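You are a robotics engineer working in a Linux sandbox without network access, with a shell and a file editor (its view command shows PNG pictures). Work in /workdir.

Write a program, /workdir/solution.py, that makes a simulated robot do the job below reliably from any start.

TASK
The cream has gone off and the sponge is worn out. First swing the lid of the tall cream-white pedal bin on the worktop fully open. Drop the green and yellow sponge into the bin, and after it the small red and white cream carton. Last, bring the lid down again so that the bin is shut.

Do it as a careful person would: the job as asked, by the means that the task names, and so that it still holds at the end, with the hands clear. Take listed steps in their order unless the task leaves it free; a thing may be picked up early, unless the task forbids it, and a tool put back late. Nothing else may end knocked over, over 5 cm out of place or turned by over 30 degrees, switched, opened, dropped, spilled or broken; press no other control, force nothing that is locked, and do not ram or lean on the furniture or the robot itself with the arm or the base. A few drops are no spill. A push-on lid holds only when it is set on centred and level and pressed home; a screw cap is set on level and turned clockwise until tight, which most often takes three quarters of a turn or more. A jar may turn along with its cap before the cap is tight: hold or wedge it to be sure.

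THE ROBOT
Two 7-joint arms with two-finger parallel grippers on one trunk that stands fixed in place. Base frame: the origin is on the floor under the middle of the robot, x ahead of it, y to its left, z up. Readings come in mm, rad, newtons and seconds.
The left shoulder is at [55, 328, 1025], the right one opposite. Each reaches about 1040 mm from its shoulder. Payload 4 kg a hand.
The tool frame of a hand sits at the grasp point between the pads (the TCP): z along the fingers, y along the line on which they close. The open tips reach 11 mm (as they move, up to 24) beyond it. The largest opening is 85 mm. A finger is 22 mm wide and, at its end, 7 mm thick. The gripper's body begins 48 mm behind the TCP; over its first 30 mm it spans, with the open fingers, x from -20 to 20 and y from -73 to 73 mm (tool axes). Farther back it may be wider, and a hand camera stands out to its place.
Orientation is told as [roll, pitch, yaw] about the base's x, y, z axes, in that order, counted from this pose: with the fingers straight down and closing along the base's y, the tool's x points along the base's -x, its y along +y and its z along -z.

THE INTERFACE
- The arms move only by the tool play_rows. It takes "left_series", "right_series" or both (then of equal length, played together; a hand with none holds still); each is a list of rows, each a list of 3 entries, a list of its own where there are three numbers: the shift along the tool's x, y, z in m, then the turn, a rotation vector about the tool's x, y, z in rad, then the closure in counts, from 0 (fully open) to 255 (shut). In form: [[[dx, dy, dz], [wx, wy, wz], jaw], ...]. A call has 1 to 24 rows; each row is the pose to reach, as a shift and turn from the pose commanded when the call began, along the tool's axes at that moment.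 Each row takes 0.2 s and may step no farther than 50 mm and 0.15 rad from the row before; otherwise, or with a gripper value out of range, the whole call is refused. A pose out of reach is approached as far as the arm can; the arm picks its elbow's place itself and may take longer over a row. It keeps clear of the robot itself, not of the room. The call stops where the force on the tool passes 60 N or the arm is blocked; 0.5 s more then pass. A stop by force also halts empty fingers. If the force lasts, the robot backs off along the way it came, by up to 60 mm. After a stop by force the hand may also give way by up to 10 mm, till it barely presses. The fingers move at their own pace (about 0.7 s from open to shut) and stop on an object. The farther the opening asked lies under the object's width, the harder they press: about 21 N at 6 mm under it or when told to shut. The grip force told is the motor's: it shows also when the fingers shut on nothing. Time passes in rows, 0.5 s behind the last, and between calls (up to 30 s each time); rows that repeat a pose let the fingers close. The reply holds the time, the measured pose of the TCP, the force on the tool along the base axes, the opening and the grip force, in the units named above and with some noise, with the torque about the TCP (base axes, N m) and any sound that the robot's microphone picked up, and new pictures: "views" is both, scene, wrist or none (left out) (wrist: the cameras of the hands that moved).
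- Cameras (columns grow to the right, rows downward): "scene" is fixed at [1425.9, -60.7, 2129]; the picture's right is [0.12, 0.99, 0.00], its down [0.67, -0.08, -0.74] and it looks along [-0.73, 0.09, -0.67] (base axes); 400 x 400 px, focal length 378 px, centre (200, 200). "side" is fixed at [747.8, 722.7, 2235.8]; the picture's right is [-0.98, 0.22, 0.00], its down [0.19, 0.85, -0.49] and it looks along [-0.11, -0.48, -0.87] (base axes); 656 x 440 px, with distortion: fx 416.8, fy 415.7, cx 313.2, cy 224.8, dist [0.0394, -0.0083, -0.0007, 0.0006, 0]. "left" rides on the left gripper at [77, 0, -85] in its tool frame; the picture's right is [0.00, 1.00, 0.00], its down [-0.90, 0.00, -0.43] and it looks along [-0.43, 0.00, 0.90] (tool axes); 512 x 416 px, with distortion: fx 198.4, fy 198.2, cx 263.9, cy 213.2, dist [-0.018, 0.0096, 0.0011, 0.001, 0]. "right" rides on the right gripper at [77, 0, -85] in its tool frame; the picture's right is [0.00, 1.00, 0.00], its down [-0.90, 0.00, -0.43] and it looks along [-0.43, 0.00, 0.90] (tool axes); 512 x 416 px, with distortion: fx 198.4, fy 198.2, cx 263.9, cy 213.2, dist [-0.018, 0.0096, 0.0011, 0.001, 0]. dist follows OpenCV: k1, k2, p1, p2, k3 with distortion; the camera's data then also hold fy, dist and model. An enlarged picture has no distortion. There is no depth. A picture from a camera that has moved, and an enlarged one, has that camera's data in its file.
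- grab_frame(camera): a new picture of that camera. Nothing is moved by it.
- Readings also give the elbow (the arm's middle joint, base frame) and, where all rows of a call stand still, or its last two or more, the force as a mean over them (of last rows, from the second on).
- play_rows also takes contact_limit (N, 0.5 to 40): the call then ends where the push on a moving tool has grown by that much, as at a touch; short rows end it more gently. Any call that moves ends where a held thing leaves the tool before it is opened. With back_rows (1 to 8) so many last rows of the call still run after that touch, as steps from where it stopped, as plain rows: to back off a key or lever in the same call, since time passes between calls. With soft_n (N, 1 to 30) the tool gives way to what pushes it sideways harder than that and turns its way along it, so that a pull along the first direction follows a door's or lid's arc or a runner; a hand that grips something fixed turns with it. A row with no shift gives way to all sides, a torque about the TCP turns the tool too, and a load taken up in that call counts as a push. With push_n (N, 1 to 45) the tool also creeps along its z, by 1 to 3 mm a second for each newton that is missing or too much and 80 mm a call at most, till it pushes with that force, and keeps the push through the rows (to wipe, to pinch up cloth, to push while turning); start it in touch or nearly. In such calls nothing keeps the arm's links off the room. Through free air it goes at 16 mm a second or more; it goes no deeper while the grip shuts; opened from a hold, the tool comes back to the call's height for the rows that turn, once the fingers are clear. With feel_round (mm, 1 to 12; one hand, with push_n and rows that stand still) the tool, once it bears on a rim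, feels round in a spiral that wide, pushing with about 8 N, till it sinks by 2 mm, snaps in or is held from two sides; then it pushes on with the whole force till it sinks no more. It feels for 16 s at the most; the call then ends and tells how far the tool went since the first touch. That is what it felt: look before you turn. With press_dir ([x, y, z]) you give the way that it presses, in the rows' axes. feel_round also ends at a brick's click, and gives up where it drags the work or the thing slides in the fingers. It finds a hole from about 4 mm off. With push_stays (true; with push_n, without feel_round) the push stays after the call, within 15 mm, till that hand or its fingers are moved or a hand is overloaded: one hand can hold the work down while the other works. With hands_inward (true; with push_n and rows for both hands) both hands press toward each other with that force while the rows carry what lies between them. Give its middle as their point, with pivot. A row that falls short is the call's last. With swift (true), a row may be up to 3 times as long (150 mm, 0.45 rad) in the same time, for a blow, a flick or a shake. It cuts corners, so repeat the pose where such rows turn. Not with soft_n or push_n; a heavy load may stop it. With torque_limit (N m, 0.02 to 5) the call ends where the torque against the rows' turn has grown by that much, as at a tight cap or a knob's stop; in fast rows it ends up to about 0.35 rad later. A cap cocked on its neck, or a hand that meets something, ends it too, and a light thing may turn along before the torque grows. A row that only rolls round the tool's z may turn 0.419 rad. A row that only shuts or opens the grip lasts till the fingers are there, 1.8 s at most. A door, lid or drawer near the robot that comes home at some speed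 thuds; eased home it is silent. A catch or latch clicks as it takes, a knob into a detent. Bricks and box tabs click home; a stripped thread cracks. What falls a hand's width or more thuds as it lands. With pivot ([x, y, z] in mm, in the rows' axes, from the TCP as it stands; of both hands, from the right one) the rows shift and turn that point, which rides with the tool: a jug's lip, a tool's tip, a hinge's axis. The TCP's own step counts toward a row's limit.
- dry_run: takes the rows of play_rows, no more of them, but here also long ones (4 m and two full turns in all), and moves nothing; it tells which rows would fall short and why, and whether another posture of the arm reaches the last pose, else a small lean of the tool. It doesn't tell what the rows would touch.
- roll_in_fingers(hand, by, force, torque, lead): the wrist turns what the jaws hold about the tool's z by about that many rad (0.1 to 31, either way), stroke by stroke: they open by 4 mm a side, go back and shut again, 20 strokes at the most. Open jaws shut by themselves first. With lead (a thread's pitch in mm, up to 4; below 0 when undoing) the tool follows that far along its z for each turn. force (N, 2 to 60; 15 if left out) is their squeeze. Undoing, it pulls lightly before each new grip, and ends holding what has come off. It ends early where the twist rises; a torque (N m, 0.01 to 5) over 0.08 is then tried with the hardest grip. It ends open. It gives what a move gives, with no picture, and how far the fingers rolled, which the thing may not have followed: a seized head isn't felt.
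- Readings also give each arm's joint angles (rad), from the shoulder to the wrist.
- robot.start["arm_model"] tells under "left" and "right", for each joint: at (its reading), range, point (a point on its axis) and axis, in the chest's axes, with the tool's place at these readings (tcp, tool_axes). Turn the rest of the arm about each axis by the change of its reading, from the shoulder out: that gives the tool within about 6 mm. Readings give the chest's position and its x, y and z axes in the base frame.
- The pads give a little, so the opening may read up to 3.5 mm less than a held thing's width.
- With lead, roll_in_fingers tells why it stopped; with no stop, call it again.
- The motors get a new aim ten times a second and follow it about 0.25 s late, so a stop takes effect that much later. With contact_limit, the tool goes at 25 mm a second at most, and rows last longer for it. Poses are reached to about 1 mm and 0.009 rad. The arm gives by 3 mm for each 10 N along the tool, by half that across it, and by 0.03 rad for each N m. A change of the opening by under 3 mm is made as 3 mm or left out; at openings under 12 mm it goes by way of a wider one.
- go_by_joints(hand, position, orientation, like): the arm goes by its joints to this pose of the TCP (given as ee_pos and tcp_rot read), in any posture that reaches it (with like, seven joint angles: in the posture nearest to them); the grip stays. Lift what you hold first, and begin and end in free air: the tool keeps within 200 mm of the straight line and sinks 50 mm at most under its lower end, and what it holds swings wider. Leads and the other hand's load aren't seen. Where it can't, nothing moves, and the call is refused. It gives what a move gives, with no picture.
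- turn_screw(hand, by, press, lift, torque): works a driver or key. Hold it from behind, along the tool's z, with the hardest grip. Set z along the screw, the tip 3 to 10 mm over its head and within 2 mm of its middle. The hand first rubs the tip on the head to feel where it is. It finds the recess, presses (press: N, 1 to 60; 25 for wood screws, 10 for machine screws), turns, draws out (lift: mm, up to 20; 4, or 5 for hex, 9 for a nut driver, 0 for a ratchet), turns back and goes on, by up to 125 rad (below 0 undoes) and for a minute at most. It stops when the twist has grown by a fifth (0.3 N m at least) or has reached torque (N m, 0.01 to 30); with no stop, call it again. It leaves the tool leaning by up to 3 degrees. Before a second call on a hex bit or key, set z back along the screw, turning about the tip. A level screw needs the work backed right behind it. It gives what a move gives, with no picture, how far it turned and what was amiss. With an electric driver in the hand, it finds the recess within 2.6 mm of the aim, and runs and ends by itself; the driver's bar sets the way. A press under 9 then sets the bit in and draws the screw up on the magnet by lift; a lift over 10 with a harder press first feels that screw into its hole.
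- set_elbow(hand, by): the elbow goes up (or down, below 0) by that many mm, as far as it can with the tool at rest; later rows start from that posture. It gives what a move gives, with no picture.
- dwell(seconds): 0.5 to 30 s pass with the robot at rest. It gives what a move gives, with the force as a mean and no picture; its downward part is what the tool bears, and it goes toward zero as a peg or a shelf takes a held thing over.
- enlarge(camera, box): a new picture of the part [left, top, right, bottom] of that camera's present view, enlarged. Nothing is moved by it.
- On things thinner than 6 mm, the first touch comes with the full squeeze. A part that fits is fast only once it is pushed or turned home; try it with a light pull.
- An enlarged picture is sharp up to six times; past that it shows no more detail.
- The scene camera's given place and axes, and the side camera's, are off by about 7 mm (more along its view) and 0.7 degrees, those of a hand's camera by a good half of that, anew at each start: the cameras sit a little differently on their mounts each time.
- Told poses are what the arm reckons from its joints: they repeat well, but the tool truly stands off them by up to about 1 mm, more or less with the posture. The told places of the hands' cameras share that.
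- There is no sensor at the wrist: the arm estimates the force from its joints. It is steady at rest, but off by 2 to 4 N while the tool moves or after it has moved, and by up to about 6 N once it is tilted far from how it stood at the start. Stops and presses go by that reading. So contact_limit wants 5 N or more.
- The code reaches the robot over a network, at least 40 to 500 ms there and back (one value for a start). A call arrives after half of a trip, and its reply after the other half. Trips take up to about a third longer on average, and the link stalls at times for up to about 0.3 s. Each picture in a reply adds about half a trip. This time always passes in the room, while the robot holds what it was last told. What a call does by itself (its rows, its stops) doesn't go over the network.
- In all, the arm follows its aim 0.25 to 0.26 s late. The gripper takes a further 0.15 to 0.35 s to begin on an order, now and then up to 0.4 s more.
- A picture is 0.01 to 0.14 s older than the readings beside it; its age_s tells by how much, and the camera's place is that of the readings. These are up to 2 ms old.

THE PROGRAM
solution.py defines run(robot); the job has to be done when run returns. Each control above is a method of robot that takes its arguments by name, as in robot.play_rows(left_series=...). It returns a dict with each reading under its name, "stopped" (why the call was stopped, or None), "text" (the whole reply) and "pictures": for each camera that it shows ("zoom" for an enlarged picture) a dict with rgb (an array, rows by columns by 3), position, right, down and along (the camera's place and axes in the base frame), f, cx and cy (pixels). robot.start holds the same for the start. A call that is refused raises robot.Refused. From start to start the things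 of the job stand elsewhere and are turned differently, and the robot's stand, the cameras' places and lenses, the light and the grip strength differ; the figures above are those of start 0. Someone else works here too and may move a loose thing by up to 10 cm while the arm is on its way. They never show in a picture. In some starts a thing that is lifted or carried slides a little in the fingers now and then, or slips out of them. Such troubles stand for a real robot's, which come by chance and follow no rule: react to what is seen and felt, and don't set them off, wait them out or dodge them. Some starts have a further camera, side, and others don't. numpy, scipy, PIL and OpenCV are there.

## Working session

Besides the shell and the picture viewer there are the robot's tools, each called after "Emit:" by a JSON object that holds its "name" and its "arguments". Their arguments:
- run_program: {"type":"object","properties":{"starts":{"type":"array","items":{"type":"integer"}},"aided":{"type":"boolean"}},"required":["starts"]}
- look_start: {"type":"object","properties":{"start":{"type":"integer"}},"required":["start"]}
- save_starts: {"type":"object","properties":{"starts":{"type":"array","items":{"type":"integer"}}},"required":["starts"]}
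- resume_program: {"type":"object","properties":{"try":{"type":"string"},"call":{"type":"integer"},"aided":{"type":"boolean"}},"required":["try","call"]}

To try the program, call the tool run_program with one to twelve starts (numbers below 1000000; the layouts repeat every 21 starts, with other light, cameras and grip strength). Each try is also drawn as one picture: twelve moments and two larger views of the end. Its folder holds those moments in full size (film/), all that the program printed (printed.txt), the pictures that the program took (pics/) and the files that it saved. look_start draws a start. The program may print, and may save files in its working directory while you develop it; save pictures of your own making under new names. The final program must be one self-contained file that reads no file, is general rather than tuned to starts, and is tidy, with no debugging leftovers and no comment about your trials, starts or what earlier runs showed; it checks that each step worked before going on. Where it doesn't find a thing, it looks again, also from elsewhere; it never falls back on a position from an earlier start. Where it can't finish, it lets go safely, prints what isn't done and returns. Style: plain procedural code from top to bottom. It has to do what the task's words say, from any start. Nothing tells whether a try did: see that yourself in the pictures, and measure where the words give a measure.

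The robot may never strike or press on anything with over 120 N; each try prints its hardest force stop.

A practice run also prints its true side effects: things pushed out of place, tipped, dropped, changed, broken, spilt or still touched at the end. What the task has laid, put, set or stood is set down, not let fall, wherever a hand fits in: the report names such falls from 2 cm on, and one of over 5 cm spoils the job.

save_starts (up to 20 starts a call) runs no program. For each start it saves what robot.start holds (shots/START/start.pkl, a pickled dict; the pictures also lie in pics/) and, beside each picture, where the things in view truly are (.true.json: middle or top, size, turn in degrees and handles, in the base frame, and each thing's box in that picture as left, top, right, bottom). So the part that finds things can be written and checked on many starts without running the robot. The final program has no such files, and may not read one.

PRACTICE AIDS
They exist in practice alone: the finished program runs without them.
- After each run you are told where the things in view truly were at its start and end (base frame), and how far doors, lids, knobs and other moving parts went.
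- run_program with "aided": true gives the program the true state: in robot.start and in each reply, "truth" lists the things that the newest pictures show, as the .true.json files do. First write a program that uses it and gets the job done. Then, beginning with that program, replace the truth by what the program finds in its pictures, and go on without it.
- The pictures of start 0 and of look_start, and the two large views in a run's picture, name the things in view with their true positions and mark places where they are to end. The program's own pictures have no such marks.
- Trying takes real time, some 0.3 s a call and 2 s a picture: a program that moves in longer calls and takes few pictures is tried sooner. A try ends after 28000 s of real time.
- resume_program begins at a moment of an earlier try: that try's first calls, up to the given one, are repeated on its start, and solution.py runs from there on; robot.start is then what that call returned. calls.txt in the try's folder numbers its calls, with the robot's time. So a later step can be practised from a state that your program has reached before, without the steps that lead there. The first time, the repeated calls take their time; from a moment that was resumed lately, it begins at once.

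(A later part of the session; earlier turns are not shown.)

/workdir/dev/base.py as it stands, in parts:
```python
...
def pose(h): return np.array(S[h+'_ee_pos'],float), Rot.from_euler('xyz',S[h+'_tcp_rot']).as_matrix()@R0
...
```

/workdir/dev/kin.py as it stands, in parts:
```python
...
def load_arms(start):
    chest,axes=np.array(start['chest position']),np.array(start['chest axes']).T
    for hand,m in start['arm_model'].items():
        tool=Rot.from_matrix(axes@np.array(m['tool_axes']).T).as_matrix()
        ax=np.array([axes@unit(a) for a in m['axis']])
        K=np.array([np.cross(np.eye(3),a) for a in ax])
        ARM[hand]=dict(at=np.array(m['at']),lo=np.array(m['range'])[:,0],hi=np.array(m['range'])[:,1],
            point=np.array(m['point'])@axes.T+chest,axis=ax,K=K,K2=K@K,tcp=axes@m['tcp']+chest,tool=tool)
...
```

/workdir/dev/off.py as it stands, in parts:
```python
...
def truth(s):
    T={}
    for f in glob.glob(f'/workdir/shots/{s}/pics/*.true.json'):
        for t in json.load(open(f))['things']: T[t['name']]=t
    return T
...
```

View /tmp/a.png

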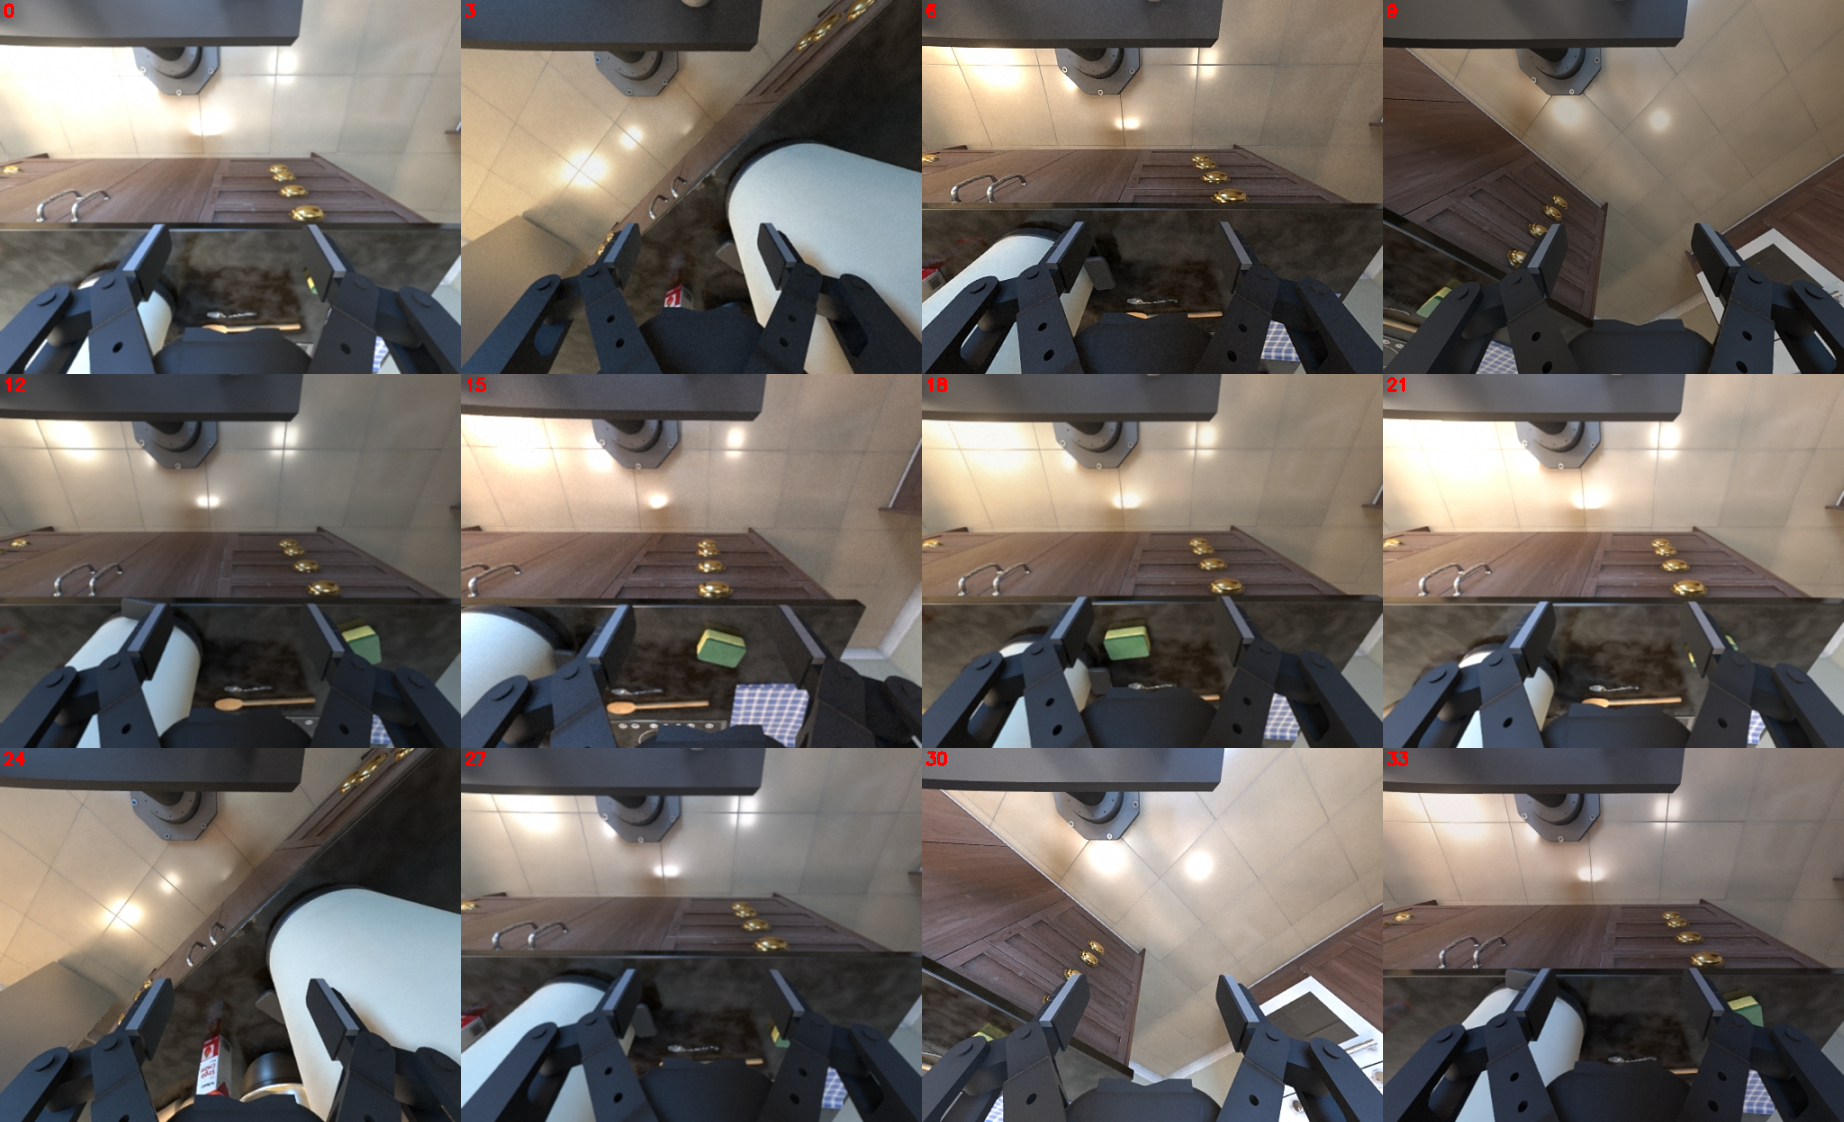

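```bash
cd /workdir/dev; cat > p0_head.py <<'E'
"""Open the pedal bin by its tab, drop in the sponge and then the cream carton, and shut it.

Lengths are in mm and angles in rad, in the base frame unless said otherwise. A pose is a
position and a matrix whose columns are the tool's axes.
"""
import itertools

import cv2
import numpy as np
from scipy.ndimage import map_coordinates
from scipy.optimize import least_squares
from scipy.sparse.csgraph import dijkstra
from scipy.spatial.transform import Rotation

HANDS = ("left", "right")
UP = np.array([0.0, 0.0, 1.0])
TOOL_DOWN = np.diag([-1.0, 1.0, -1.0])

WORKTOP = 900.0
OVER_CLUTTER = WORKTOP + 140  # the arms travel above everything but the bin

BIN_RADIUS = 124.0
BIN_RIM = WORKTOP + 345
HINGE_Z = BIN_RIM + 4
LID_OPEN = np.radians(94)
TAB_REACH = 147.0  # from the middle of the lid
TAB_HALF_WIDTH = 37.0

FULL_OPENING = 85.0
TIP_REACH = 23.0  # of nearly shut fingers, beyond the TCP
CAMERA_PLACE = np.array([77.0, 0.0, -85.0])  # in the tool frame

ARM = {}  # kinematic model of each arm
NOW = {}  # latest readings
JAW = {}  # closure last ordered for each hand
WORLD = {}  # what is known of the bin and the things
RNG = np.random.default_rng(0)


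# ---------------------------------------------------------------- geometry

def unit(v):
    v = np.asarray(v, float)
    return v / np.linalg.norm(v, axis=-1, keepdims=True)


def heading(angle):
    return np.stack([np.cos(angle), np.sin(angle), np.zeros_like(angle)], -1)


def azimuth(v):
    return np.arctan2(v[..., 1], v[..., 0])


def wrap(angle, period=2 * np.pi):
    return (angle + period / 2) % period - period / 2


def turn(vector):
    return Rotation.from_rotvec(vector).as_matrix()


def turn_vector(matrix):
    return Rotation.from_matrix(matrix).as_rotvec()


def tool_axes(z, x):
    """Tool axes with the fingers along z and the camera on the side of x."""
    z = unit(z)
    x = unit(x - z * np.dot(x, z))
    return np.column_stack([x, np.cross(z, x), z])


def steps_through(poses, step, step_turn):
    """Poses at even steps along the straight moves from the first pose through the others."""
    out = []
    for (p0, r0), (p1, r1) in zip(poses, poses[1:]):
        w = turn_vector(r0.T @ r1)
        n = int(max(np.linalg.norm(p1 - p0) / step, np.linalg.norm(w) / step_turn)) + 1
        out += [(p0 + (p1 - p0) * k / n, r0 @ turn(w * k / n)) for k in range(1, n + 1)]
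    return out


def lid_frame(place, angle):
    """Middle of the lid and its axes (to the tab, along the hinge, out of the dome).

    The bin's place is (x, y, heading of its front). The angle may be an array.
    """
    front = heading(place[2])
    cos, sin = np.cos(angle)[..., None], np.sin(angle)[..., None]
    radial, normal = front * cos + UP * sin, UP * cos - front * sin
    hinge = np.array([place[0], place[1], HINGE_Z]) - 125 * front
    return hinge + 125 * radial, np.stack([radial, np.cross(normal, radial), normal], -1)


E
cat > p1_kin.py <<'E'
# ---------------------------------------------------------------- the arms

def load_arms(start):
    chest, axes = np.array(start["chest position"]), np.array(start["chest axes"]).T
    for hand, model in start["arm_model"].items():
        joint_axes = unit(np.array(model["axis"]) @ axes.T)
        points = np.array(model["point"] + [model["tcp"]]) @ axes.T + chest
        cross = np.array([np.cross(np.eye(3), a) for a in joint_axes])
        ARM[hand] = {
            "at": np.array(model["at"]), "range": np.array(model["range"]).T, "axes": joint_axes,
            "foot": points[0], "shoulder": points[1], "links": np.diff(points, axis=0),
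            "cross": cross, "cross2": cross @ cross,
            "tool": Rotation.from_matrix(axes @ np.array(model["tool_axes"]).T).as_matrix()}


def forward(hand, q):
    """For rows of joint angles: TCP, tool axes, a point on each joint and each joint's axis."""
    arm = ARM[hand]
    change = (np.atleast_2d(q) - arm["at"])[..., None, None]
    turns = np.eye(3) + np.sin(change) * arm["cross"] + (1 - np.cos(change)) * arm["cross2"]
    r = np.tile(np.eye(3), (len(turns), 1, 1))
    p = np.tile(arm["foot"], (len(turns), 1))
    points, axes = [], []
    for j in range(7):
        points.append(p)
        axes.append(r @ arm["axes"][j])
        r = r @ turns[:, j]
        p = p + r @ arm["links"][j]
    return p, r @ arm["tool"], np.stack(points, 1), np.stack(axes, 1)


def solve(hand, q, p, r, rounds, spare=0.0):
    """Least joint motion from each row of q toward its pose, and whether it gets there."""
    low, high = ARM[hand]["range"]
    for k in range(rounds + 1):
        at_p, at_r, points, axes = forward(hand, q)
        error = np.hstack([(p - at_p) / 400, turn_vector(r @ at_r.transpose(0, 2, 1))])
        if k == rounds:
            return q, np.linalg.norm(error, axis=1) < 0.004
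        jacobian = np.concatenate([np.cross(axes, at_p[:, None] - points) / 400, axes], 2)
        square = jacobian.transpose(0, 2, 1) @ jacobian + 5e-4 * np.eye(6)
        change = (jacobian @ np.linalg.solve(square, error[..., None]))[..., 0]
        change /= np.maximum(1, np.abs(change).max(1, keepdims=True) / 0.5)
        q = np.clip(q + change, low + spare, high - spare)


def postures(hand, poses, tries):
    """Various postures that reach the poses, each with the number of its pose."""
    p, r = (np.array(part) for part in zip(*poses))
    wrist = p - 310 * r[:, :, 2]
    near = np.flatnonzero(np.linalg.norm(wrist - ARM[hand]["shoulder"], axis=1) < 730)
    if not len(near):
        return np.zeros((0, 7)), near
    which = np.repeat(near, tries)
    seeds = joints(hand) + RNG.normal(0, 1, (len(which), 7)) * [0.9, 0.7, 1.2, 0.4, 1.5, 1.0, 1.8]
    seeds[::tries] = joints(hand)
    q, reached = solve(hand, np.clip(seeds, *ARM[hand]["range"]), p[which], r[which], 30, 0.15)
    return q[reached], which[reached]


def follow(hand, q, paths):
    """Joints along each path of poses as the arm itself would take them, and their strain."""
    low, high = ARM[hand]["range"]
    trail, fine = [q], np.ones(len(q), bool)
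    for p, r in zip(paths[0].swapaxes(0, 1), paths[1].swapaxes(0, 1)):
        q, reached = solve(hand, q, p, r, 3)
        trail.append(q)
        fine &= reached
    trail = np.stack(trail, 1)
    spare = np.minimum(trail - low, high - trail).min(axis=(1, 2))
    jump = np.abs(np.diff(trail, axis=1)).max(axis=(1, 2))
    strain = 6 * np.maximum(0, 0.45 - spare) + 6 * np.maximum(0, jump - 0.2)
    return trail, np.where(fine & (spare > 0.08) & (jump < 0.5), strain, np.inf)


def stack_paths(paths):
    """Paths of poses as two arrays, the short ones padded with their last pose."""
    n = max(map(len, paths))
    padded = [path + path[-1:] * (n - len(path)) for path in paths]
    return tuple(np.array([[pose[k] for pose in path] for path in padded]) for k in (0, 1))


# ---------------------------------------------------------------- clearance

def arm_balls(hand, q, opening=FULL_OPENING):
    """Balls that cover the arm: 0-4 upper arm, 5-8 forearm, 9-10 wrist, the last 4 fingers."""
    p, r, points, _ = forward(hand, q)
    shoulder, elbow, wrist = points[:, 1], points[:, 3], points[:, 5]
    arm = [shoulder + (elbow - shoulder) * k / 4 for k in range(5)]
    arm += [elbow + (wrist - elbow) * k / 4 for k in range(1, 5)]
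    y = opening / 2
    on_tool = np.array([
        [0, 0, -240, 52], [0, 0, -175, 50], [0, 0, -120, 44], [0, 0, -75, 28],
        [82, -32, -97, 26], [82, 32, -97, 26], [0, -30 - y / 2, -62, 24], [0, 30 + y / 2, -62, 24],
        [0, -y - 12, -28, 16], [0, y + 12, -28, 16], [0, -y - 3, 0, 12], [0, y + 3, 0, 12]])
    centres = np.concatenate([np.stack(arm, 1), p[:, None] + on_tool[:, :3] @ r.swapaxes(1, 2)], 1)
    return centres, np.concatenate([[68, 58, 55, 58, 68, 56, 50, 52, 60], on_tool[:, 3]])


def box_gap(offsets, half):
    out = np.abs(offsets) - half
    return np.linalg.norm(np.maximum(out, 0), axis=-1) + np.minimum(out.max(-1), 0)


def drum_gap(offsets, radius, bottom, top):
    flat = np.stack([np.hypot(offsets[..., 0], offsets[..., 1]),
                     offsets[..., 2] - (top + bottom) / 2], -1)
    return box_gap(flat, [radius, (top - bottom) / 2])


def bin_gap(points, angle):
    """Distance of rows of points from the bin, with its lid at one angle or one for each row."""
    place = WORLD["bin"]
    body = (points - [place[0], place[1], 0]) @ lid_frame(place, 0.0)[1]
    middle, axes = lid_frame(place, np.broadcast_to(angle, len(points)))
    lid = (points - middle[:, None]) @ axes
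    return np.minimum.reduce([
        drum_gap(body, BIN_RADIUS + 2, WORKTOP, BIN_RIM),
        box_gap(body - [145, 0, WORKTOP + 25], [28, 42, 25]),
        drum_gap(lid, BIN_RADIUS, -4, 14), drum_gap(lid, 100, 0, 32),
        box_gap(lid - [130, 0, 2], [TAB_REACH - 130, 40, 3])])


def clearance(hand, q, angle=None, opening=FULL_OPENING, low=False, at_tab=False, load=None):
    """Least gap between the arm and anything else, for each row of joint angles.

    low: the hand may come down to the worktop. at_tab: its fingers may touch the lid.
    load: balls (tool frame) that cover what the hand holds.
    """
    centres, radii = arm_balls(hand, q, opening)
    floor = centres[..., 2] - radii - OVER_CLUTTER
    if low:
        floor[:, 11:] += OVER_CLUTTER - WORKTOP + 5
    gaps = [floor[:, 4:-4 if low else None]]
    to_bin = bin_gap(centres, WORLD["lid"] if angle is None else angle) - radii
    gaps.append(to_bin[:, :-4] + 10 if at_tab else to_bin - WORLD["doubt"])
    gaps.append(drum_gap(centres - [-50, 0, 0], 35, 700, 1500) - radii)
    gaps.append(box_gap(centres - [-45, 0, 1550], [100, 110, 70]) - radii)
    gaps.append(drum_gap(centres[:, 4:] - ARM[hand]["shoulder"], 55, -300, 50) - radii[4:])
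    own = np.linalg.norm(centres[:, 10:, None] - centres[:, None, 1:4], axis=-1)
    gaps.append((own - radii[1:4]).min(-1) - radii[10:])
    other, other_radii = arm_balls(other_hand(hand), joints(other_hand(hand)))
    for centre, radius in zip(other[0], other_radii):
        gaps.append(np.linalg.norm(centres - centre, axis=-1) - radii - radius - 15)
    if load is not None:
        p, r, _, _ = forward(hand, q)
        held = p[:, None] + load[:, :3] @ r.swapaxes(1, 2)
        gaps.append(bin_gap(held, WORLD["lid"]) - load[:, 3])
        if not low:
            gaps.append(held[..., 2] - load[:, 3] - OVER_CLUTTER)
    return np.min([gap.min(1) for gap in gaps], axis=0)


def crowding(hand, trails, need, angles=None, **how):
    """Cost of passing close to things along each trail of joints; endless under `need`."""
    n, m = trails.shape[:2]
    if not n:
        return np.zeros(0)
    angle = None if angles is None else np.tile(angles, n)
    gap = clearance(hand, trails.reshape(-1, 7), angle, **how).reshape(n, m).min(1)
    return np.where(gap >= need, np.maximum(0, need + 35 - gap) / 25, np.inf)


def effort(hand, q):
    """Cost of going to each posture and of standing in it with the elbow low."""
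    elbow = forward(hand, q)[2][:, 3]
    return (0.25 * np.linalg.norm(q - joints(hand), axis=1)
            + np.maximum(0, OVER_CLUTTER + 180 - elbow[:, 2]) / 120)


def joint_route(hand, goal, **how):
    """Corners of a free way in joint space to a posture, or None."""
    start = joints(hand)
    need = min(25, clearance(hand, np.array([start, goal]), **how).min() - 4)
    low, high = ARM[hand]["range"]
    samples = start + (goal - start) * RNG.random((900, 1))
    samples += RNG.normal(0, 1, samples.shape) * RNG.uniform(0.1, 0.9, (900, 1))
    samples = np.clip(samples, low + 0.15, high - 0.15)
    nodes = np.vstack([start, goal, samples[clearance(hand, samples, **how) > 40][:220]])
    weighted = nodes * [1.5, 1.5, 1.0, 1.2, 0.7, 0.7, 0.4]
    length = np.linalg.norm(weighted[:, None] - weighted, axis=-1) + 0.15
    free = set()
    for _ in range(600):
        distance, before = dijkstra(length, indices=1, return_predecessors=True)
        if not np.isfinite(distance[0]):
            return None
        route = [0]
        while route[-1] != 1:
            route.append(before[route[-1]])
        for a, b in zip(route, route[1:]):
            if (a, b) not in free:
                line = np.linspace(nodes[a], nodes[b], int(length[a, b] / 0.04) + 2)
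                if clearance(hand, line, **how).min() < need:
                    length[a, b] = length[b, a] = np.inf
                    break
                free.add((a, b))
        else:
            return nodes[route]
    return None


E
cat > p2_move.py <<'E'
# ---------------------------------------------------------------- moving

def note(reply):
    NOW.update(reply)
    return reply


def other_hand(hand):
    return HANDS[hand == "left"]


def joints(hand):
    return np.array(NOW[hand + "_joint angles"])


def tool_pose(hand):
    r = Rotation.from_euler("xyz", NOW[hand + "_tcp_rot"]).as_matrix() @ TOOL_DOWN
    return np.array(NOW[hand + "_ee_pos"]), r


def set_opening(robot, hand, opening):
    """Open or shut the fingers and return the opening they reach."""
    JAW[hand] = int(round(255 * (1 - opening / FULL_OPENING)))
    note(robot.play_rows(**{hand + "_series": [[[0, 0, 0], [0, 0, 0], JAW[hand]]]}))
    return NOW[hand + "_gripper_width"]


def glide(robot, hand, poses, step=35, step_turn=0.1, **limits):
    """Move the tool on straight lines through the poses; true if it arrives."""
    way = steps_through([tool_pose(hand)] + poses, step, step_turn)
    for first in range(0, len(way), 24):
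        p, r = tool_pose(hand)
        part = way[first:first + 24]
        rows = [[(r.T @ (to_p - p) / 1000).tolist(), turn_vector(r.T @ to_r).tolist(), JAW[hand]]
                for to_p, to_r in part]
        reply = note(robot.play_rows(**{hand + "_series": rows}, **limits))
        if reply["stopped"] or np.linalg.norm(tool_pose(hand)[0] - part[-1][0]) > 10:
            return False
    return True


def travel(robot, hand, goal, **how):
    """Take the arm through free air to a posture; true if it arrives."""
    route = joint_route(hand, goal, **how)
    if route is None:
        return False
    for a, b in zip(route, route[1:]):
        for q in np.linspace(a, b, int(np.abs(b - a).max() / 0.9) + 2)[1:]:
            p, r, _, _ = forward(hand, q)
            orientation = Rotation.from_matrix(r[0] @ TOOL_DOWN).as_euler("xyz")
            try:
                reply = note(robot.go_by_joints(hand=hand, position=p[0].tolist(),
                                                orientation=orientation.tolist(), like=q.tolist()))
            except robot.Refused:
                return False
            if reply["stopped"] or np.abs(joints(hand) - q).max() > 0.3:
                return False
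    return True


E
cat > p3_plan.py <<'E'
# ---------------------------------------------------------------- plans

def fork_depth(tilt):
    """How much of the tab lies between the fingers."""
    return 22 + 18 * np.sin(tilt)


def fork_opening(style):
    return fork_depth(style["tilt"]) * np.sin(style["tilt"]) + 17


def fork_pose(style, angle, back=0.0):
    """Pose with the tab loose between the fingers, for the lid at this angle.

    The hand comes from one side of the tab. As the lid rises its swing toward the front goes
    from one value to another, and it tilts toward the lid's underside to stay within reach.
    """
    share = angle / LID_OPEN
    swing = style["swing"][0] + share * (style["swing"][1] - style["swing"][0])
    tilt, side = style["tilt"] * share ** 2, style["side"]
    inward = np.array([-np.sin(swing), side * np.cos(swing), 0])
    outward = np.array([np.cos(swing), side * np.sin(swing), 0])
    z = inward * np.cos(tilt) + UP * np.sin(tilt)
    depth = fork_depth(tilt)
    tip = np.array([BIN_RADIUS + 6, side * (depth - TAB_HALF_WIDTH), 2]) + 11 * outward
    p = tip - inward * depth / 2 + z * (depth / 2 * np.cos(tilt) - TIP_REACH - back)
    middle, axes = lid_frame(WORLD["bin"], angle)
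    return middle + axes @ p, axes @ tool_axes(z, outward)


def fork_path(style, opening):
    """Lid angles and poses for going in at the tab, swinging the lid and drawing out."""
    stages = [(0.0, 70), (0.0, 35)] + [(a, 0) for a in np.linspace(0, LID_OPEN, 15)]
    stages += [(LID_OPEN, 35), (LID_OPEN, 70)]
    if not opening:
        stages.reverse()
    return np.array([a for a, _ in stages]), [fork_pose(style, *stage) for stage in stages]


def plan_swing(hands, opening):
    """Ways to swing the lid as (hand, style, first posture), the best first."""
    ends = [(0, 0), (20, 0), (40, 0), (-12, 0), (0, 15), (20, 15), (0, 30), (-12, 30), (0, 42),
            (-12, 42), (-12, 52)]
    styles = [{"side": side, "swing": np.radians([first, last]), "tilt": np.radians(tilt)}
              for side in (1, -1) for first in (0, 25, 50, 75) for last, tilt in ends]
    angles = fork_path(styles[0], False)[0]
    paths = stack_paths([fork_path(style, False)[1] for style in styles])
    price = np.array([2.5 * s["tilt"] + 0.5 * abs(s["swing"][0] - s["swing"][1]) for s in styles])
    plans = []
    for hand in hands:
        q, which = postures(hand, list(zip(paths[0][:, 2], paths[1][:, 2])), 24)
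        if not len(q):
            continue
        q = follow(hand, q, [part[which][:, 1::-1] for part in paths])[0][:, -1]
        trails, cost = follow(hand, q, [part[which] for part in paths])
        trails, first = trails[:, 1:], trails[:, -1 if opening else 1]
        cost += price[which] + effort(hand, first)
        best = np.argsort(cost)[:150]
        cost = cost[best] + crowding(hand, trails[best], 12, angles, opening=45, at_tab=True)
        plans += [(c, hand, styles[which[k]], first[k]) for c, k in zip(cost, best) if c < np.inf]
    return [plan[1:] for plan in sorted(plans, key=lambda plan: plan[0])]


def grasp_poses(thing):
    """Poses that grip a thing, each with its price and the distance to come in from."""
    centre, axes, size = thing["centre"], thing["axes"], thing["size"]
    top = 2 * centre[2] - WORKTOP
    tall = top > WORKTOP + 80
    height = max(top - 26, WORKTOP + 27)
    out = []
    for k, sign in itertools.product(range(3), (1, -1)):
        if abs(axes[2, k]) > 0.5 or size[k] > 70:
            continue
        y = sign * axes[:, k]
        upright = tool_axes(-UP, np.cross(y, -UP))
        for lean, slant in itertools.product((0, 15, -15, 30, -30, 45, -45), (0, 10, -10, 20, -20)):
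            if tall and abs(slant) > 10:
                continue
            r = upright @ turn(np.radians([0, lean, 0])) @ turn(np.radians([slant, 0, 0]))
            rise = 0 if tall else 35 * np.sin(np.radians(abs(slant))) + abs(lean) / 15
            p = np.array([centre[0], centre[1], height + rise])
            if not tall:
                p -= r[:, 2] * [8, 8, 0]
            back = max(OVER_CLUTTER + 60 - p[2], 115 * -r[2, 2]) / -r[2, 2]
            out.append((p, r, abs(lean) / (60 if tall else 30) + abs(slant) / 8, back))
    return out


def load_balls(thing, p, r):
    """Balls in the tool frame that cover a thing gripped at this pose."""
    size = np.sort(thing["size"])
    along = thing["axes"][:, np.argmax(thing["size"])] * (size[2] - size[0]) / 2
    centres = (thing["centre"] + np.outer([-1, 0, 1], along) - p) @ r
    return np.column_stack([centres, np.full(3, np.hypot(size[0], size[1]) / 2 + 4)])


def plan_carry(hand, q, load):
    """Cost and corner poses of the best way from a posture to over the open bin, or None."""
    p, r = (part[0] for part in forward(hand, q)[:2])
    start = p + r @ load[1, :3]
    goal = np.array([*WORLD["bin"][:2], 0])
    toward = azimuth(goal - ARM[hand]["shoulder"])
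    vias = [[]] + [[goal + radius * heading(toward + np.pi + a)]
                   for radius in (200, 260) for a in np.radians(np.arange(-90, 91, 22.5))]
    lines = [np.array([start * [1, 1, 0]] + via + [goal]) for via in vias]
    lines.sort(key=lambda line: np.linalg.norm(np.diff(line, axis=0), axis=1).sum())
    free = []
    for line in lines:
        probe = np.vstack([np.linspace(a, b, 12) for a, b in zip(line, line[1:])]) + [0, 0, 1360]
        if bin_gap(probe[None], LID_OPEN).min() > 70:
            free.append(line)
    corners, prices = [], []
    for (rank, line), dip, swing, roll in itertools.product(
            enumerate(free[:1] + free[2:7:2]), (60, 45, 30, 15), (0, 25, -25), (0, 50, -50)):
        z = heading(toward + np.radians(swing)) * np.cos(np.radians(dip))
        z[2] = -np.sin(np.radians(dip))
        end = Rotation.align_vectors([z], [r[:, 2]])[0].as_matrix() @ r
        end = end @ turn([0, 0, np.radians(roll)])
        middle = end @ load[1, :3]
        hang = max(np.max(load[:, 3] - load[:, :3] @ end[2]), 45)
        level = BIN_RIM + hang + 25
        way = [(point - middle * [1, 1, 0] + level * UP, end) for point in line]
        corners.append([(p, r)] + way)
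        prices.append(0.3 * rank + 0.6 * np.linalg.norm(turn_vector(r.T @ end)))
    if not corners:
        return None
    paths = stack_paths([steps_through(way, 45, 0.13) for way in corners])
    trails, cost = follow(hand, np.tile(q, (len(corners), 1)), paths)
    cost += prices
    best = np.argsort(cost)[:50]
    cost = cost[best] + crowding(hand, trails[best], 8, opening=60, low=True, load=load)
    return (cost.min(), corners[best[cost.argmin()]][1:]) if cost.min() < np.inf else None


def plan_grasp(thing, hands):
    """The best way to take a thing from which it can be carried to the bin, or None."""
    grasps = grasp_poses(thing)
    paths = stack_paths([[(p - r[:, 2] * back * k / 4, r) for k in range(1, 5)]
                         for p, r, _, back in grasps])
    options = []
    for hand in hands:
        q, which = postures(hand, [grasp[:2] for grasp in grasps], 14)
        if not len(q):
            continue
        trails, cost = follow(hand, q, [part[which] for part in paths])
        cost += np.array([grasp[2] for grasp in grasps])[which] + effort(hand, trails[:, -1])
        best = np.argsort(cost)[:200]
        cost = cost[best] + crowding(hand, trails[best], 8, low=True)
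        options += [(c, hand, which[k], trails[k]) for c, k in zip(cost, best) if c < np.inf]
    plans, tried = [], []
    for cost, hand, k, trail in sorted(options, key=lambda option: option[0]):
        if len(tried) >= (6 if plans else 30):
            break
        if any(hand == h and np.abs(trail[0] - q).max() < 0.5 for h, q in tried):
            continue
        tried.append((hand, trail[0]))
        p, r, _, back = grasps[k]
        lifted = solve(hand, trail[:1], p + 50 * UP, r, 6)[0][0]
        carry = plan_carry(hand, lifted, load_balls(thing, p, r))
        if carry:
            plans.append((cost + carry[0], {"hand": hand, "p": p, "r": r, "back": back,
                                            "posture": trail[-1], "carry": carry[1]}))
    return min(plans, key=lambda plan: plan[0])[1] if plans else None


E
cat > aid.py <<'E'
def true_things(T):
    l=T['pedal bin lid']; b=T['pedal bin']
    ax=np.array(l['axis']); u=np.cross(UP,ax)
    if l['now']<1:
        u=np.array(l['handles'][0])-l['pivot']
    else:
        u=np.array(b['centre'])-l['pivot']
    out={'bin':np.array([*b['centre'][:2],azimuth(u)]),'lid':np.radians(l['now'])}
    if 'sponge' in T:
        s=T['sponge']; cs=np.array(s['corners']); e=[cs[1]-cs[0],cs[2]-cs[1]]; e=max(e,key=lambda v:np.hypot(v[0],v[1]))
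        out['sponge']={'centre':np.array(s['centre']),'axes':turn(UP*azimuth(e)),'size':np.array([90,60,32.])}
    if 'single cream carton' in T:
        c=T['single cream carton']
        out['carton']={'centre':np.array(c['centre'])-[0,0,2],'axes':turn(UP*np.radians(c['yaw'])),'size':np.array([57,57,128.])}
    return out
E
cat > t2.py <<'E'
import time,sys
for f in ('p0_head','p1_kin','p2_move','p3_plan','aid'): exec(open(f+'.py').read())
import off
np.set_printoptions(precision=2,suppress=True,linewidth=200)
for s in range(21):
    st=off.start(s); load_arms(st); note(st)
    W=true_things(off.truth(s)); WORLD.update(bin=W['bin'],lid=0.0,doubt=0)
    t=time.time(); P=plan_swing(HANDS,True); t1=time.time()-t
    print(s,W['bin'],'%.1fs'%t1,len(P),(P[0][0],P[0][1]['side'],np.degrees(P[0][1]['swing']),round(np.degrees(P[0][1]['tilt'])),P[0][2]) if P else None)
    WORLD['lid']=LID_OPEN
    for n in('sponge','carton'):
        t=time.time(); g=plan_grasp(W[n],HANDS); t1=time.time()-t
        print('     ',n,W[n]['centre'],'%.1fs'%t1,g and (g['hand'],g['r'][:,2],g['r'][:,0],g['posture'],len(g['carry']),g['carry'][-1][0][2].round(),g['carry'][-1][1][:,2]))
E
OMP_NUM_THREADS=1 python3 t2.py | sed 's/array//g; s/np.float64//g'
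```

```text
0 [777.    38.    -1.46] 0.6s 69 ('left', 1, ([0., 0.]), 0, ([-1.79, -0.84, -2.24,  1.14,  1.13,  0.67, -0.24]))
      sponge [663. 557. 916.] 0.8s ('left', ([ 0.07,  0.16, -0.98]), ([ 0.92, -0.39,  0.  ]), ([-0.49,  0.85, -0.93,  0.6 ,  0.85,  1.8 ,  0.45]), 3, (1322.0), ([ 0.86,  0.05, -0.5 ]))
      carton [ 682. -447.  964.] 1.2s ('right', ([ 0.26,  0.02, -0.97]), ([0.96, 0.07, 0.26]), ([-0.67,  0.72, -1.1 ,  0.93,  0.67,  1.52, -0.08]), 2, (1365.0), ([ 0.77,  0.39, -0.5 ]))
1 [ 710.   -145.      3.07] 0.2s 16 ('right', -1, ([ 25., -12.]), 42, ([-1.4 ,  0.88, -1.65,  1.92,  2.22, -0.59,  0.29]))
      sponge [439. 258. 916.] 1.5s ('left', ([ 0.,  0., -1.]), ([ 0.8, -0.6,  0. ]), ([-2.17, -0.34, -1.96,  1.47, -0.31,  1.54,  0.84]), 2, (1336.0), ([ 0.47, -0.84, -0.26]))
      carton [ 414. -497.  964.] 1.4s ('right', ([-0.03, -0.26, -0.97]), ([-0.12, -0.96,  0.26]), ([-2.43, -0.32, -1.88,  1.5 , -0.06,  1.44, -1.16]), 2, (1361.0), ([ 0.68,  0.19, -0.71]))
2 [602.   -28.     1.59] 0.9s 47 ('right', -1, ([  0., -12.]), 0, ([-1.37, -0.55, -2.34,  1.62,  1.49,  0.92, -0.54]))
      sponge [576. 290. 916.] 1.3s ('left', ([ 0.,  0., -1.]), ([-0.75,  0.66,  0.  ]), ([-0.02,  0.52, -0.19,  1.01,  0.09,  1.63, -2.56]), 2, (1327.0), ([ 0.59, -0.39, -0.71]))
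      carton [ 547. -307.  964.] 0.4s None
3 [465.   516.    -0.71] 0.5s 60 ('left', 1, ([0., 0.]), 0, ([ 0.94,  0.18,  0.23,  2.03,  1.53,  1.55, -0.64]))
      sponge [122. 757. 916.] 0.2s None
      carton [750. 286. 964.] 1.3s ('left', ([ 0.41,  0.29, -0.87]), ([-0.71, -0.5 , -0.5 ]), ([0.43, 0.57, 0.24, 1.03, 0.28, 1.21, 2.23]), 2, (1378.0), ([ 0.78,  0.37, -0.5 ]))
4 [688.   25.   -1.6] 0.9s 109 ('left', 1, ([0., 0.]), 0, ([ 0.78,  0.56, -0.55,  1.53,  1.97,  1.38, -0.45]))
      sponge [593. 315. 916.] 0.5s None
      carton [ 502. -435.  964.] 1.4s ('right', ([ 0.24,  0.1 , -0.97]), ([-0.9 , -0.36, -0.26]), ([-1.05,  0.21, -0.8 ,  1.51, -0.01,  1.28, -2.48]), 2, (1349.0), ([ 0.57,  0.78, -0.26]))
5 [681.    24.     1.59] 0.9s 103 ('right', -1, ([0., 0.]), 0, ([-1.66, -0.67, -2.51,  1.35,  1.46,  0.87, -0.43]))
      sponge [646. 305. 916.] 1.5s ('left', ([ 0.16,  0.08, -0.98]), ([-0.44,  0.9 ,  0.  ]), ([-0.17,  0.55, -0.57,  1.03,  0.41,  1.5 , -2.34]), 2, (1336.0), ([ 0.64, -0.31, -0.71]))
      carton [ 610. -329.  964.] 0.4s None
6 [657.    59.     1.75] 0.9s 54 ('left', -1, ([50.,  0.]), 30, ([-1.45,  0.94, -1.88,  2.13,  0.34, -0.12, -1.03]))
      sponge [700. 576. 916.] 1.3s ('left', ([ 0.2 ,  0.23, -0.95]), ([0.11, 0.96, 0.26]), ([-0.51,  0.7 , -0.69,  0.85,  0.66,  1.5 , -1.42]), 2, (1324.0), ([ 0.71,  0.01, -0.71]))
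      carton [ 683. -244.  964.] 0.4s None
7 [725.    62.     1.42] 0.7s 91 ('left', -1, ([0., 0.]), 0, ([-2.01, -0.18, -2.03,  2.13,  0.19, -0.67, -1.89]))
      sponge [648. 508. 916.] 1.2s ('left', ([ 0.29,  0.11, -0.95]), ([ 0.94, -0.22,  0.26]), ([-0.94,  0.78, -1.53,  1.26,  1.01,  1.53, -0.16]), 2, (1339.0), ([ 0.86,  0.05, -0.5 ]))
      carton [ 531. -271.  964.] 0.9s ('right', ([ 0.26, -0.03, -0.97]), ([ 0.96, -0.1 ,  0.26]), ([-2.09, -0.29, -1.92,  1.51, -0.29,  1.27,  0.07]), 3, (1366.0), ([ 0.86,  0.08, -0.5 ]))
8 [496.   562.    -2.32] 0.8s 25 ('left', 1, ([0., 0.]), 30, ([-2.28,  0.82, -1.42,  1.74,  2.38, -1.44,  0.22]))
      sponge [130. 554. 916.] 2.2s ('left', ([-0.01, -0.17, -0.98]), ([-1.  ,  0.04,  0.  ]), ([-0.59, -0.01,  0.76,  1.71, -0.03,  1.61, -1.75]), 2, (1339.0), ([ 0.77,  0.4 , -0.5 ]))
      carton [704. 101. 964.] 1.4s ('left', ([ 0.25, -0.05, -0.97]), ([ 0.95, -0.18,  0.26]), ([ 0.26,  0.71, -0.33,  0.68,  0.29,  1.53, -0.27]), 2, (1366.0), ([ 0.87,  0.04, -0.5 ]))
9 [ 573.   -472.      2.45] 0.4s 28 ('right', -1, ([0., 0.]), 30, ([-2.05,  0.86, -1.52,  1.79,  2.38, -1.23,  0.2 ]))
      sponge [ 768. -147.  916.] 1.3s ('right', ([ 0.29, -0.1 , -0.95]), ([ 0.59, -0.76,  0.26]), ([ 0.36,  0.81, -0.11,  0.5 ,  0.29,  1.59, -1.27]), 2, (1335.0), ([ 0.84, -0.23, -0.5 ]))
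      carton [ 296. -536.  964.] 1.3s ('right', ([ 0.,  0., -1.]), ([-0.67, -0.74,  0.  ]), ([-0.85,  0.  , -0.12,  1.63,  0.  ,  1.51, -1.58]), 2, (1366.0), ([ 0.68, -0.18, -0.71]))
10 [650.    40.     1.57] 0.8s 81 ('right', -1, ([0., 0.]), 0, ([ 1.21,  0.63, -0.06,  1.32,  1.72,  1.29, -0.39]))
      sponge [603. 375. 916.] 1.3s ('left', ([ 0.,  0., -1.]), ([ 0.93, -0.36,  0.  ]), ([-0.27,  0.62, -0.43,  0.87,  0.25,  1.69,  0.31]), 2, (1336.0), ([ 0.64, -0.31, -0.71]))
      carton [ 466. -102.  964.] 0.5s None
11 [630.    61.    -1.53] 0.9s 56 ('left', 1, ([0., 0.]), 0, ([ 0.77,  0.54, -0.68,  1.62,  1.93,  1.58, -0.46]))
      sponge [557. 394. 916.] 0.3s None
      carton [ 593. -366.  964.] 1.3s ('right', ([ 0.19,  0.17, -0.97]), ([-0.72, -0.65, -0.26]), ([-0.79,  0.53, -1.  ,  1.2 ,  0.29,  1.42, -2.52]), 2, (1351.0), ([ 0.5 ,  0.83, -0.26]))
12 [667.  126.    2.9] 0.4s 26 ('right', -1, ([ 50., -12.]), 30, ([ 0.29,  0.44, -1.24,  2.01,  2.19,  1.34, -0.55]))
      sponge [647. 629. 916.] 1.3s ('left', ([ 0.17,  0.26, -0.95]), ([0.89, 0.38, 0.26]), ([-0.75,  0.73, -1.05,  0.96,  0.9 ,  1.57, -0.46]), 2, (1337.0), ([ 0.7 ,  0.08, -0.71]))
      carton [ 753. -395.  964.] 2.2s ('right', ([ 0.5 ,  0.05, -0.87]), ([0.86, 0.09, 0.5 ]), ([-0.79,  0.78, -1.39,  1.23,  0.93,  1.19, -0.32]), 2, (1364.0), ([ 0.78,  0.58, -0.26]))
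13 [700.    40.     1.57] 1.2s 121 ('right', -1, ([0., 0.]), 0, ([ 0.86,  0.75, -0.59,  1.22,  2.01,  1.45, -0.28]))
      sponge [657. 471. 916.] 1.3s ('left', ([ 0.17,  0.05, -0.98]), ([-0.28,  0.96,  0.  ]), ([-0.62,  0.69, -0.97,  0.95,  0.63,  1.56, -1.97]), 2, (1333.0), ([ 0.65, -0.29, -0.71]))
      carton [ 660. -288.  964.] 0.4s None
14 [686.    46.    -1.59] 0.8s 70 ('left', 1, ([0., 0.]), 0, ([ 0.53,  0.66, -0.97,  1.59,  2.14,  1.59, -0.37]))
      sponge [753. 306. 916.] 0.2s None
      carton [ 763. -402.  964.] 1.3s ('right', ([ 0.48, -0.15, -0.87]), ([ 0.82, -0.27,  0.5 ]), ([ 0.11,  0.46,  0.22,  1.21,  0.04,  0.97, -0.27]), 2, (1376.0), ([ 0.86,  0.09, -0.5 ]))
15 [ 655.   -106.      1.44] 0.9s 79 ('right', -1, ([  0., -12.]), 0, ([-1.58, -0.55, -2.39,  1.6 ,  1.52,  0.92, -0.54]))
      sponge [643. 388. 916.] 1.4s ('left', ([ 0.16, -0.06, -0.98]), ([0.34, 0.94, 0.  ]), ([-0.58,  0.61, -0.86,  1.04,  0.42,  1.49, -1.37]), 2, (1324.0), ([ 0.7 , -0.51, -0.5 ]))
      carton [ 739. -487.  964.] 0.3s None
16 [712.    50.     1.64] 0.8s 102 ('right', -1, ([0., 0.]), 0, ([ 0.81,  0.71, -0.62,  1.3 ,  2.05,  1.38, -0.32]))
      sponge [647. 373. 916.] 1.3s ('left', ([ 0.09, -0.15, -0.98]), ([0.87, 0.5 , 0.  ]), ([-0.39,  0.66, -0.46,  0.82,  0.12,  1.63, -0.48]), 2, (1333.0), ([ 0.65, -0.28, -0.71]))
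      carton [ 612. -252.  964.] 0.6s ('left', ([ 0.24, -0.44, -0.87]), ([-0.42,  0.76, -0.5 ]), ([-2.28, -0.78, -2.59,  0.69, -0.66,  1.29, -2.58]), 3, (1378.0), ([ 0.58, -0.64, -0.5 ]))
17 [627.    75.    -1.89] 0.9s 79 ('left', 1, ([0., 0.]), 0, ([-1.36, -0.14, -2.32,  2.12,  2.21,  0.82, -0.96]))
      sponge [629. 473. 916.] 0.7s ('left', ([ 0.,  0., -1.]), ([-0.86,  0.51,  0.  ]), ([-0.13,  0.73,  0.4 ,  0.63, -0.27,  1.81, -2.24]), 3, (1319.0), ([ 0.71,  0.01, -0.71]))
      carton [ 550. -419.  964.] 1.4s ('right', ([ 0.18,  0.18, -0.97]), ([-0.68, -0.68, -0.26]), ([-1.01,  0.51, -1.1 ,  1.27,  0.27,  1.43, -2.35]), 2, (1351.0), ([ 0.48,  0.84, -0.26]))
18 [750.    40.     1.57] 0.7s 119 ('left', -1, ([  0., -12.]), 0, ([-1.61, -0.69, -1.44,  2.05,  0.31, -0.52, -2.54]))
      sponge [641. 265. 916.] 1.2s ('left', ([ 0.17,  0.03, -0.98]), ([-0.17,  0.99,  0.  ]), ([-2.5 , -0.65, -2.  ,  1.07, -0.62,  1.56, -1.44]), 2, (1321.0), ([ 0.87,  0.04, -0.5 ]))
      carton [ 598. -285.  964.] 0.8s ('right', ([ 0.26,  0.01, -0.97]), ([0.96, 0.05, 0.26]), ([-0.61,  0.52, -1.21,  1.32,  0.6 ,  1.39, -0.48]), 3, (1365.0), ([ 0.77,  0.41, -0.5 ]))
19 [664.    12.    -1.62] 0.9s 61 ('left', 1, ([0., 0.]), 0, ([ 0.7 ,  0.6 , -0.77,  1.56,  2.04,  1.52, -0.41]))
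      sponge [604. 335. 916.] 0.3s None
      carton [ 622. -236.  964.] 1.3s ('right', ([ 0.24,  0.08, -0.97]), ([-0.91, -0.31, -0.26]), ([-2.39, -0.61, -1.81,  1.21, -0.78,  1.54, -2.41]), 2, (1362.0), ([ 0.76,  0.42, -0.5 ]))
20 [654.   113.     1.65] 1.3s 82 ('left', -1, ([50.,  0.]), 0, ([-1.47,  1.08, -1.83,  1.92, -0.37,  0.27, -0.19]))
      sponge [734. 416. 916.] 1.2s ('left', ([ 0.29, -0.1 , -0.95]), ([0.93, 0.26, 0.26]), ([-0.43,  0.62, -0.42,  0.91,  0.11,  1.36, -0.13]), 2, (1337.0), ([ 0.7 ,  0.06, -0.71]))
      carton [ 823. -251.  964.] 0.2s None
```

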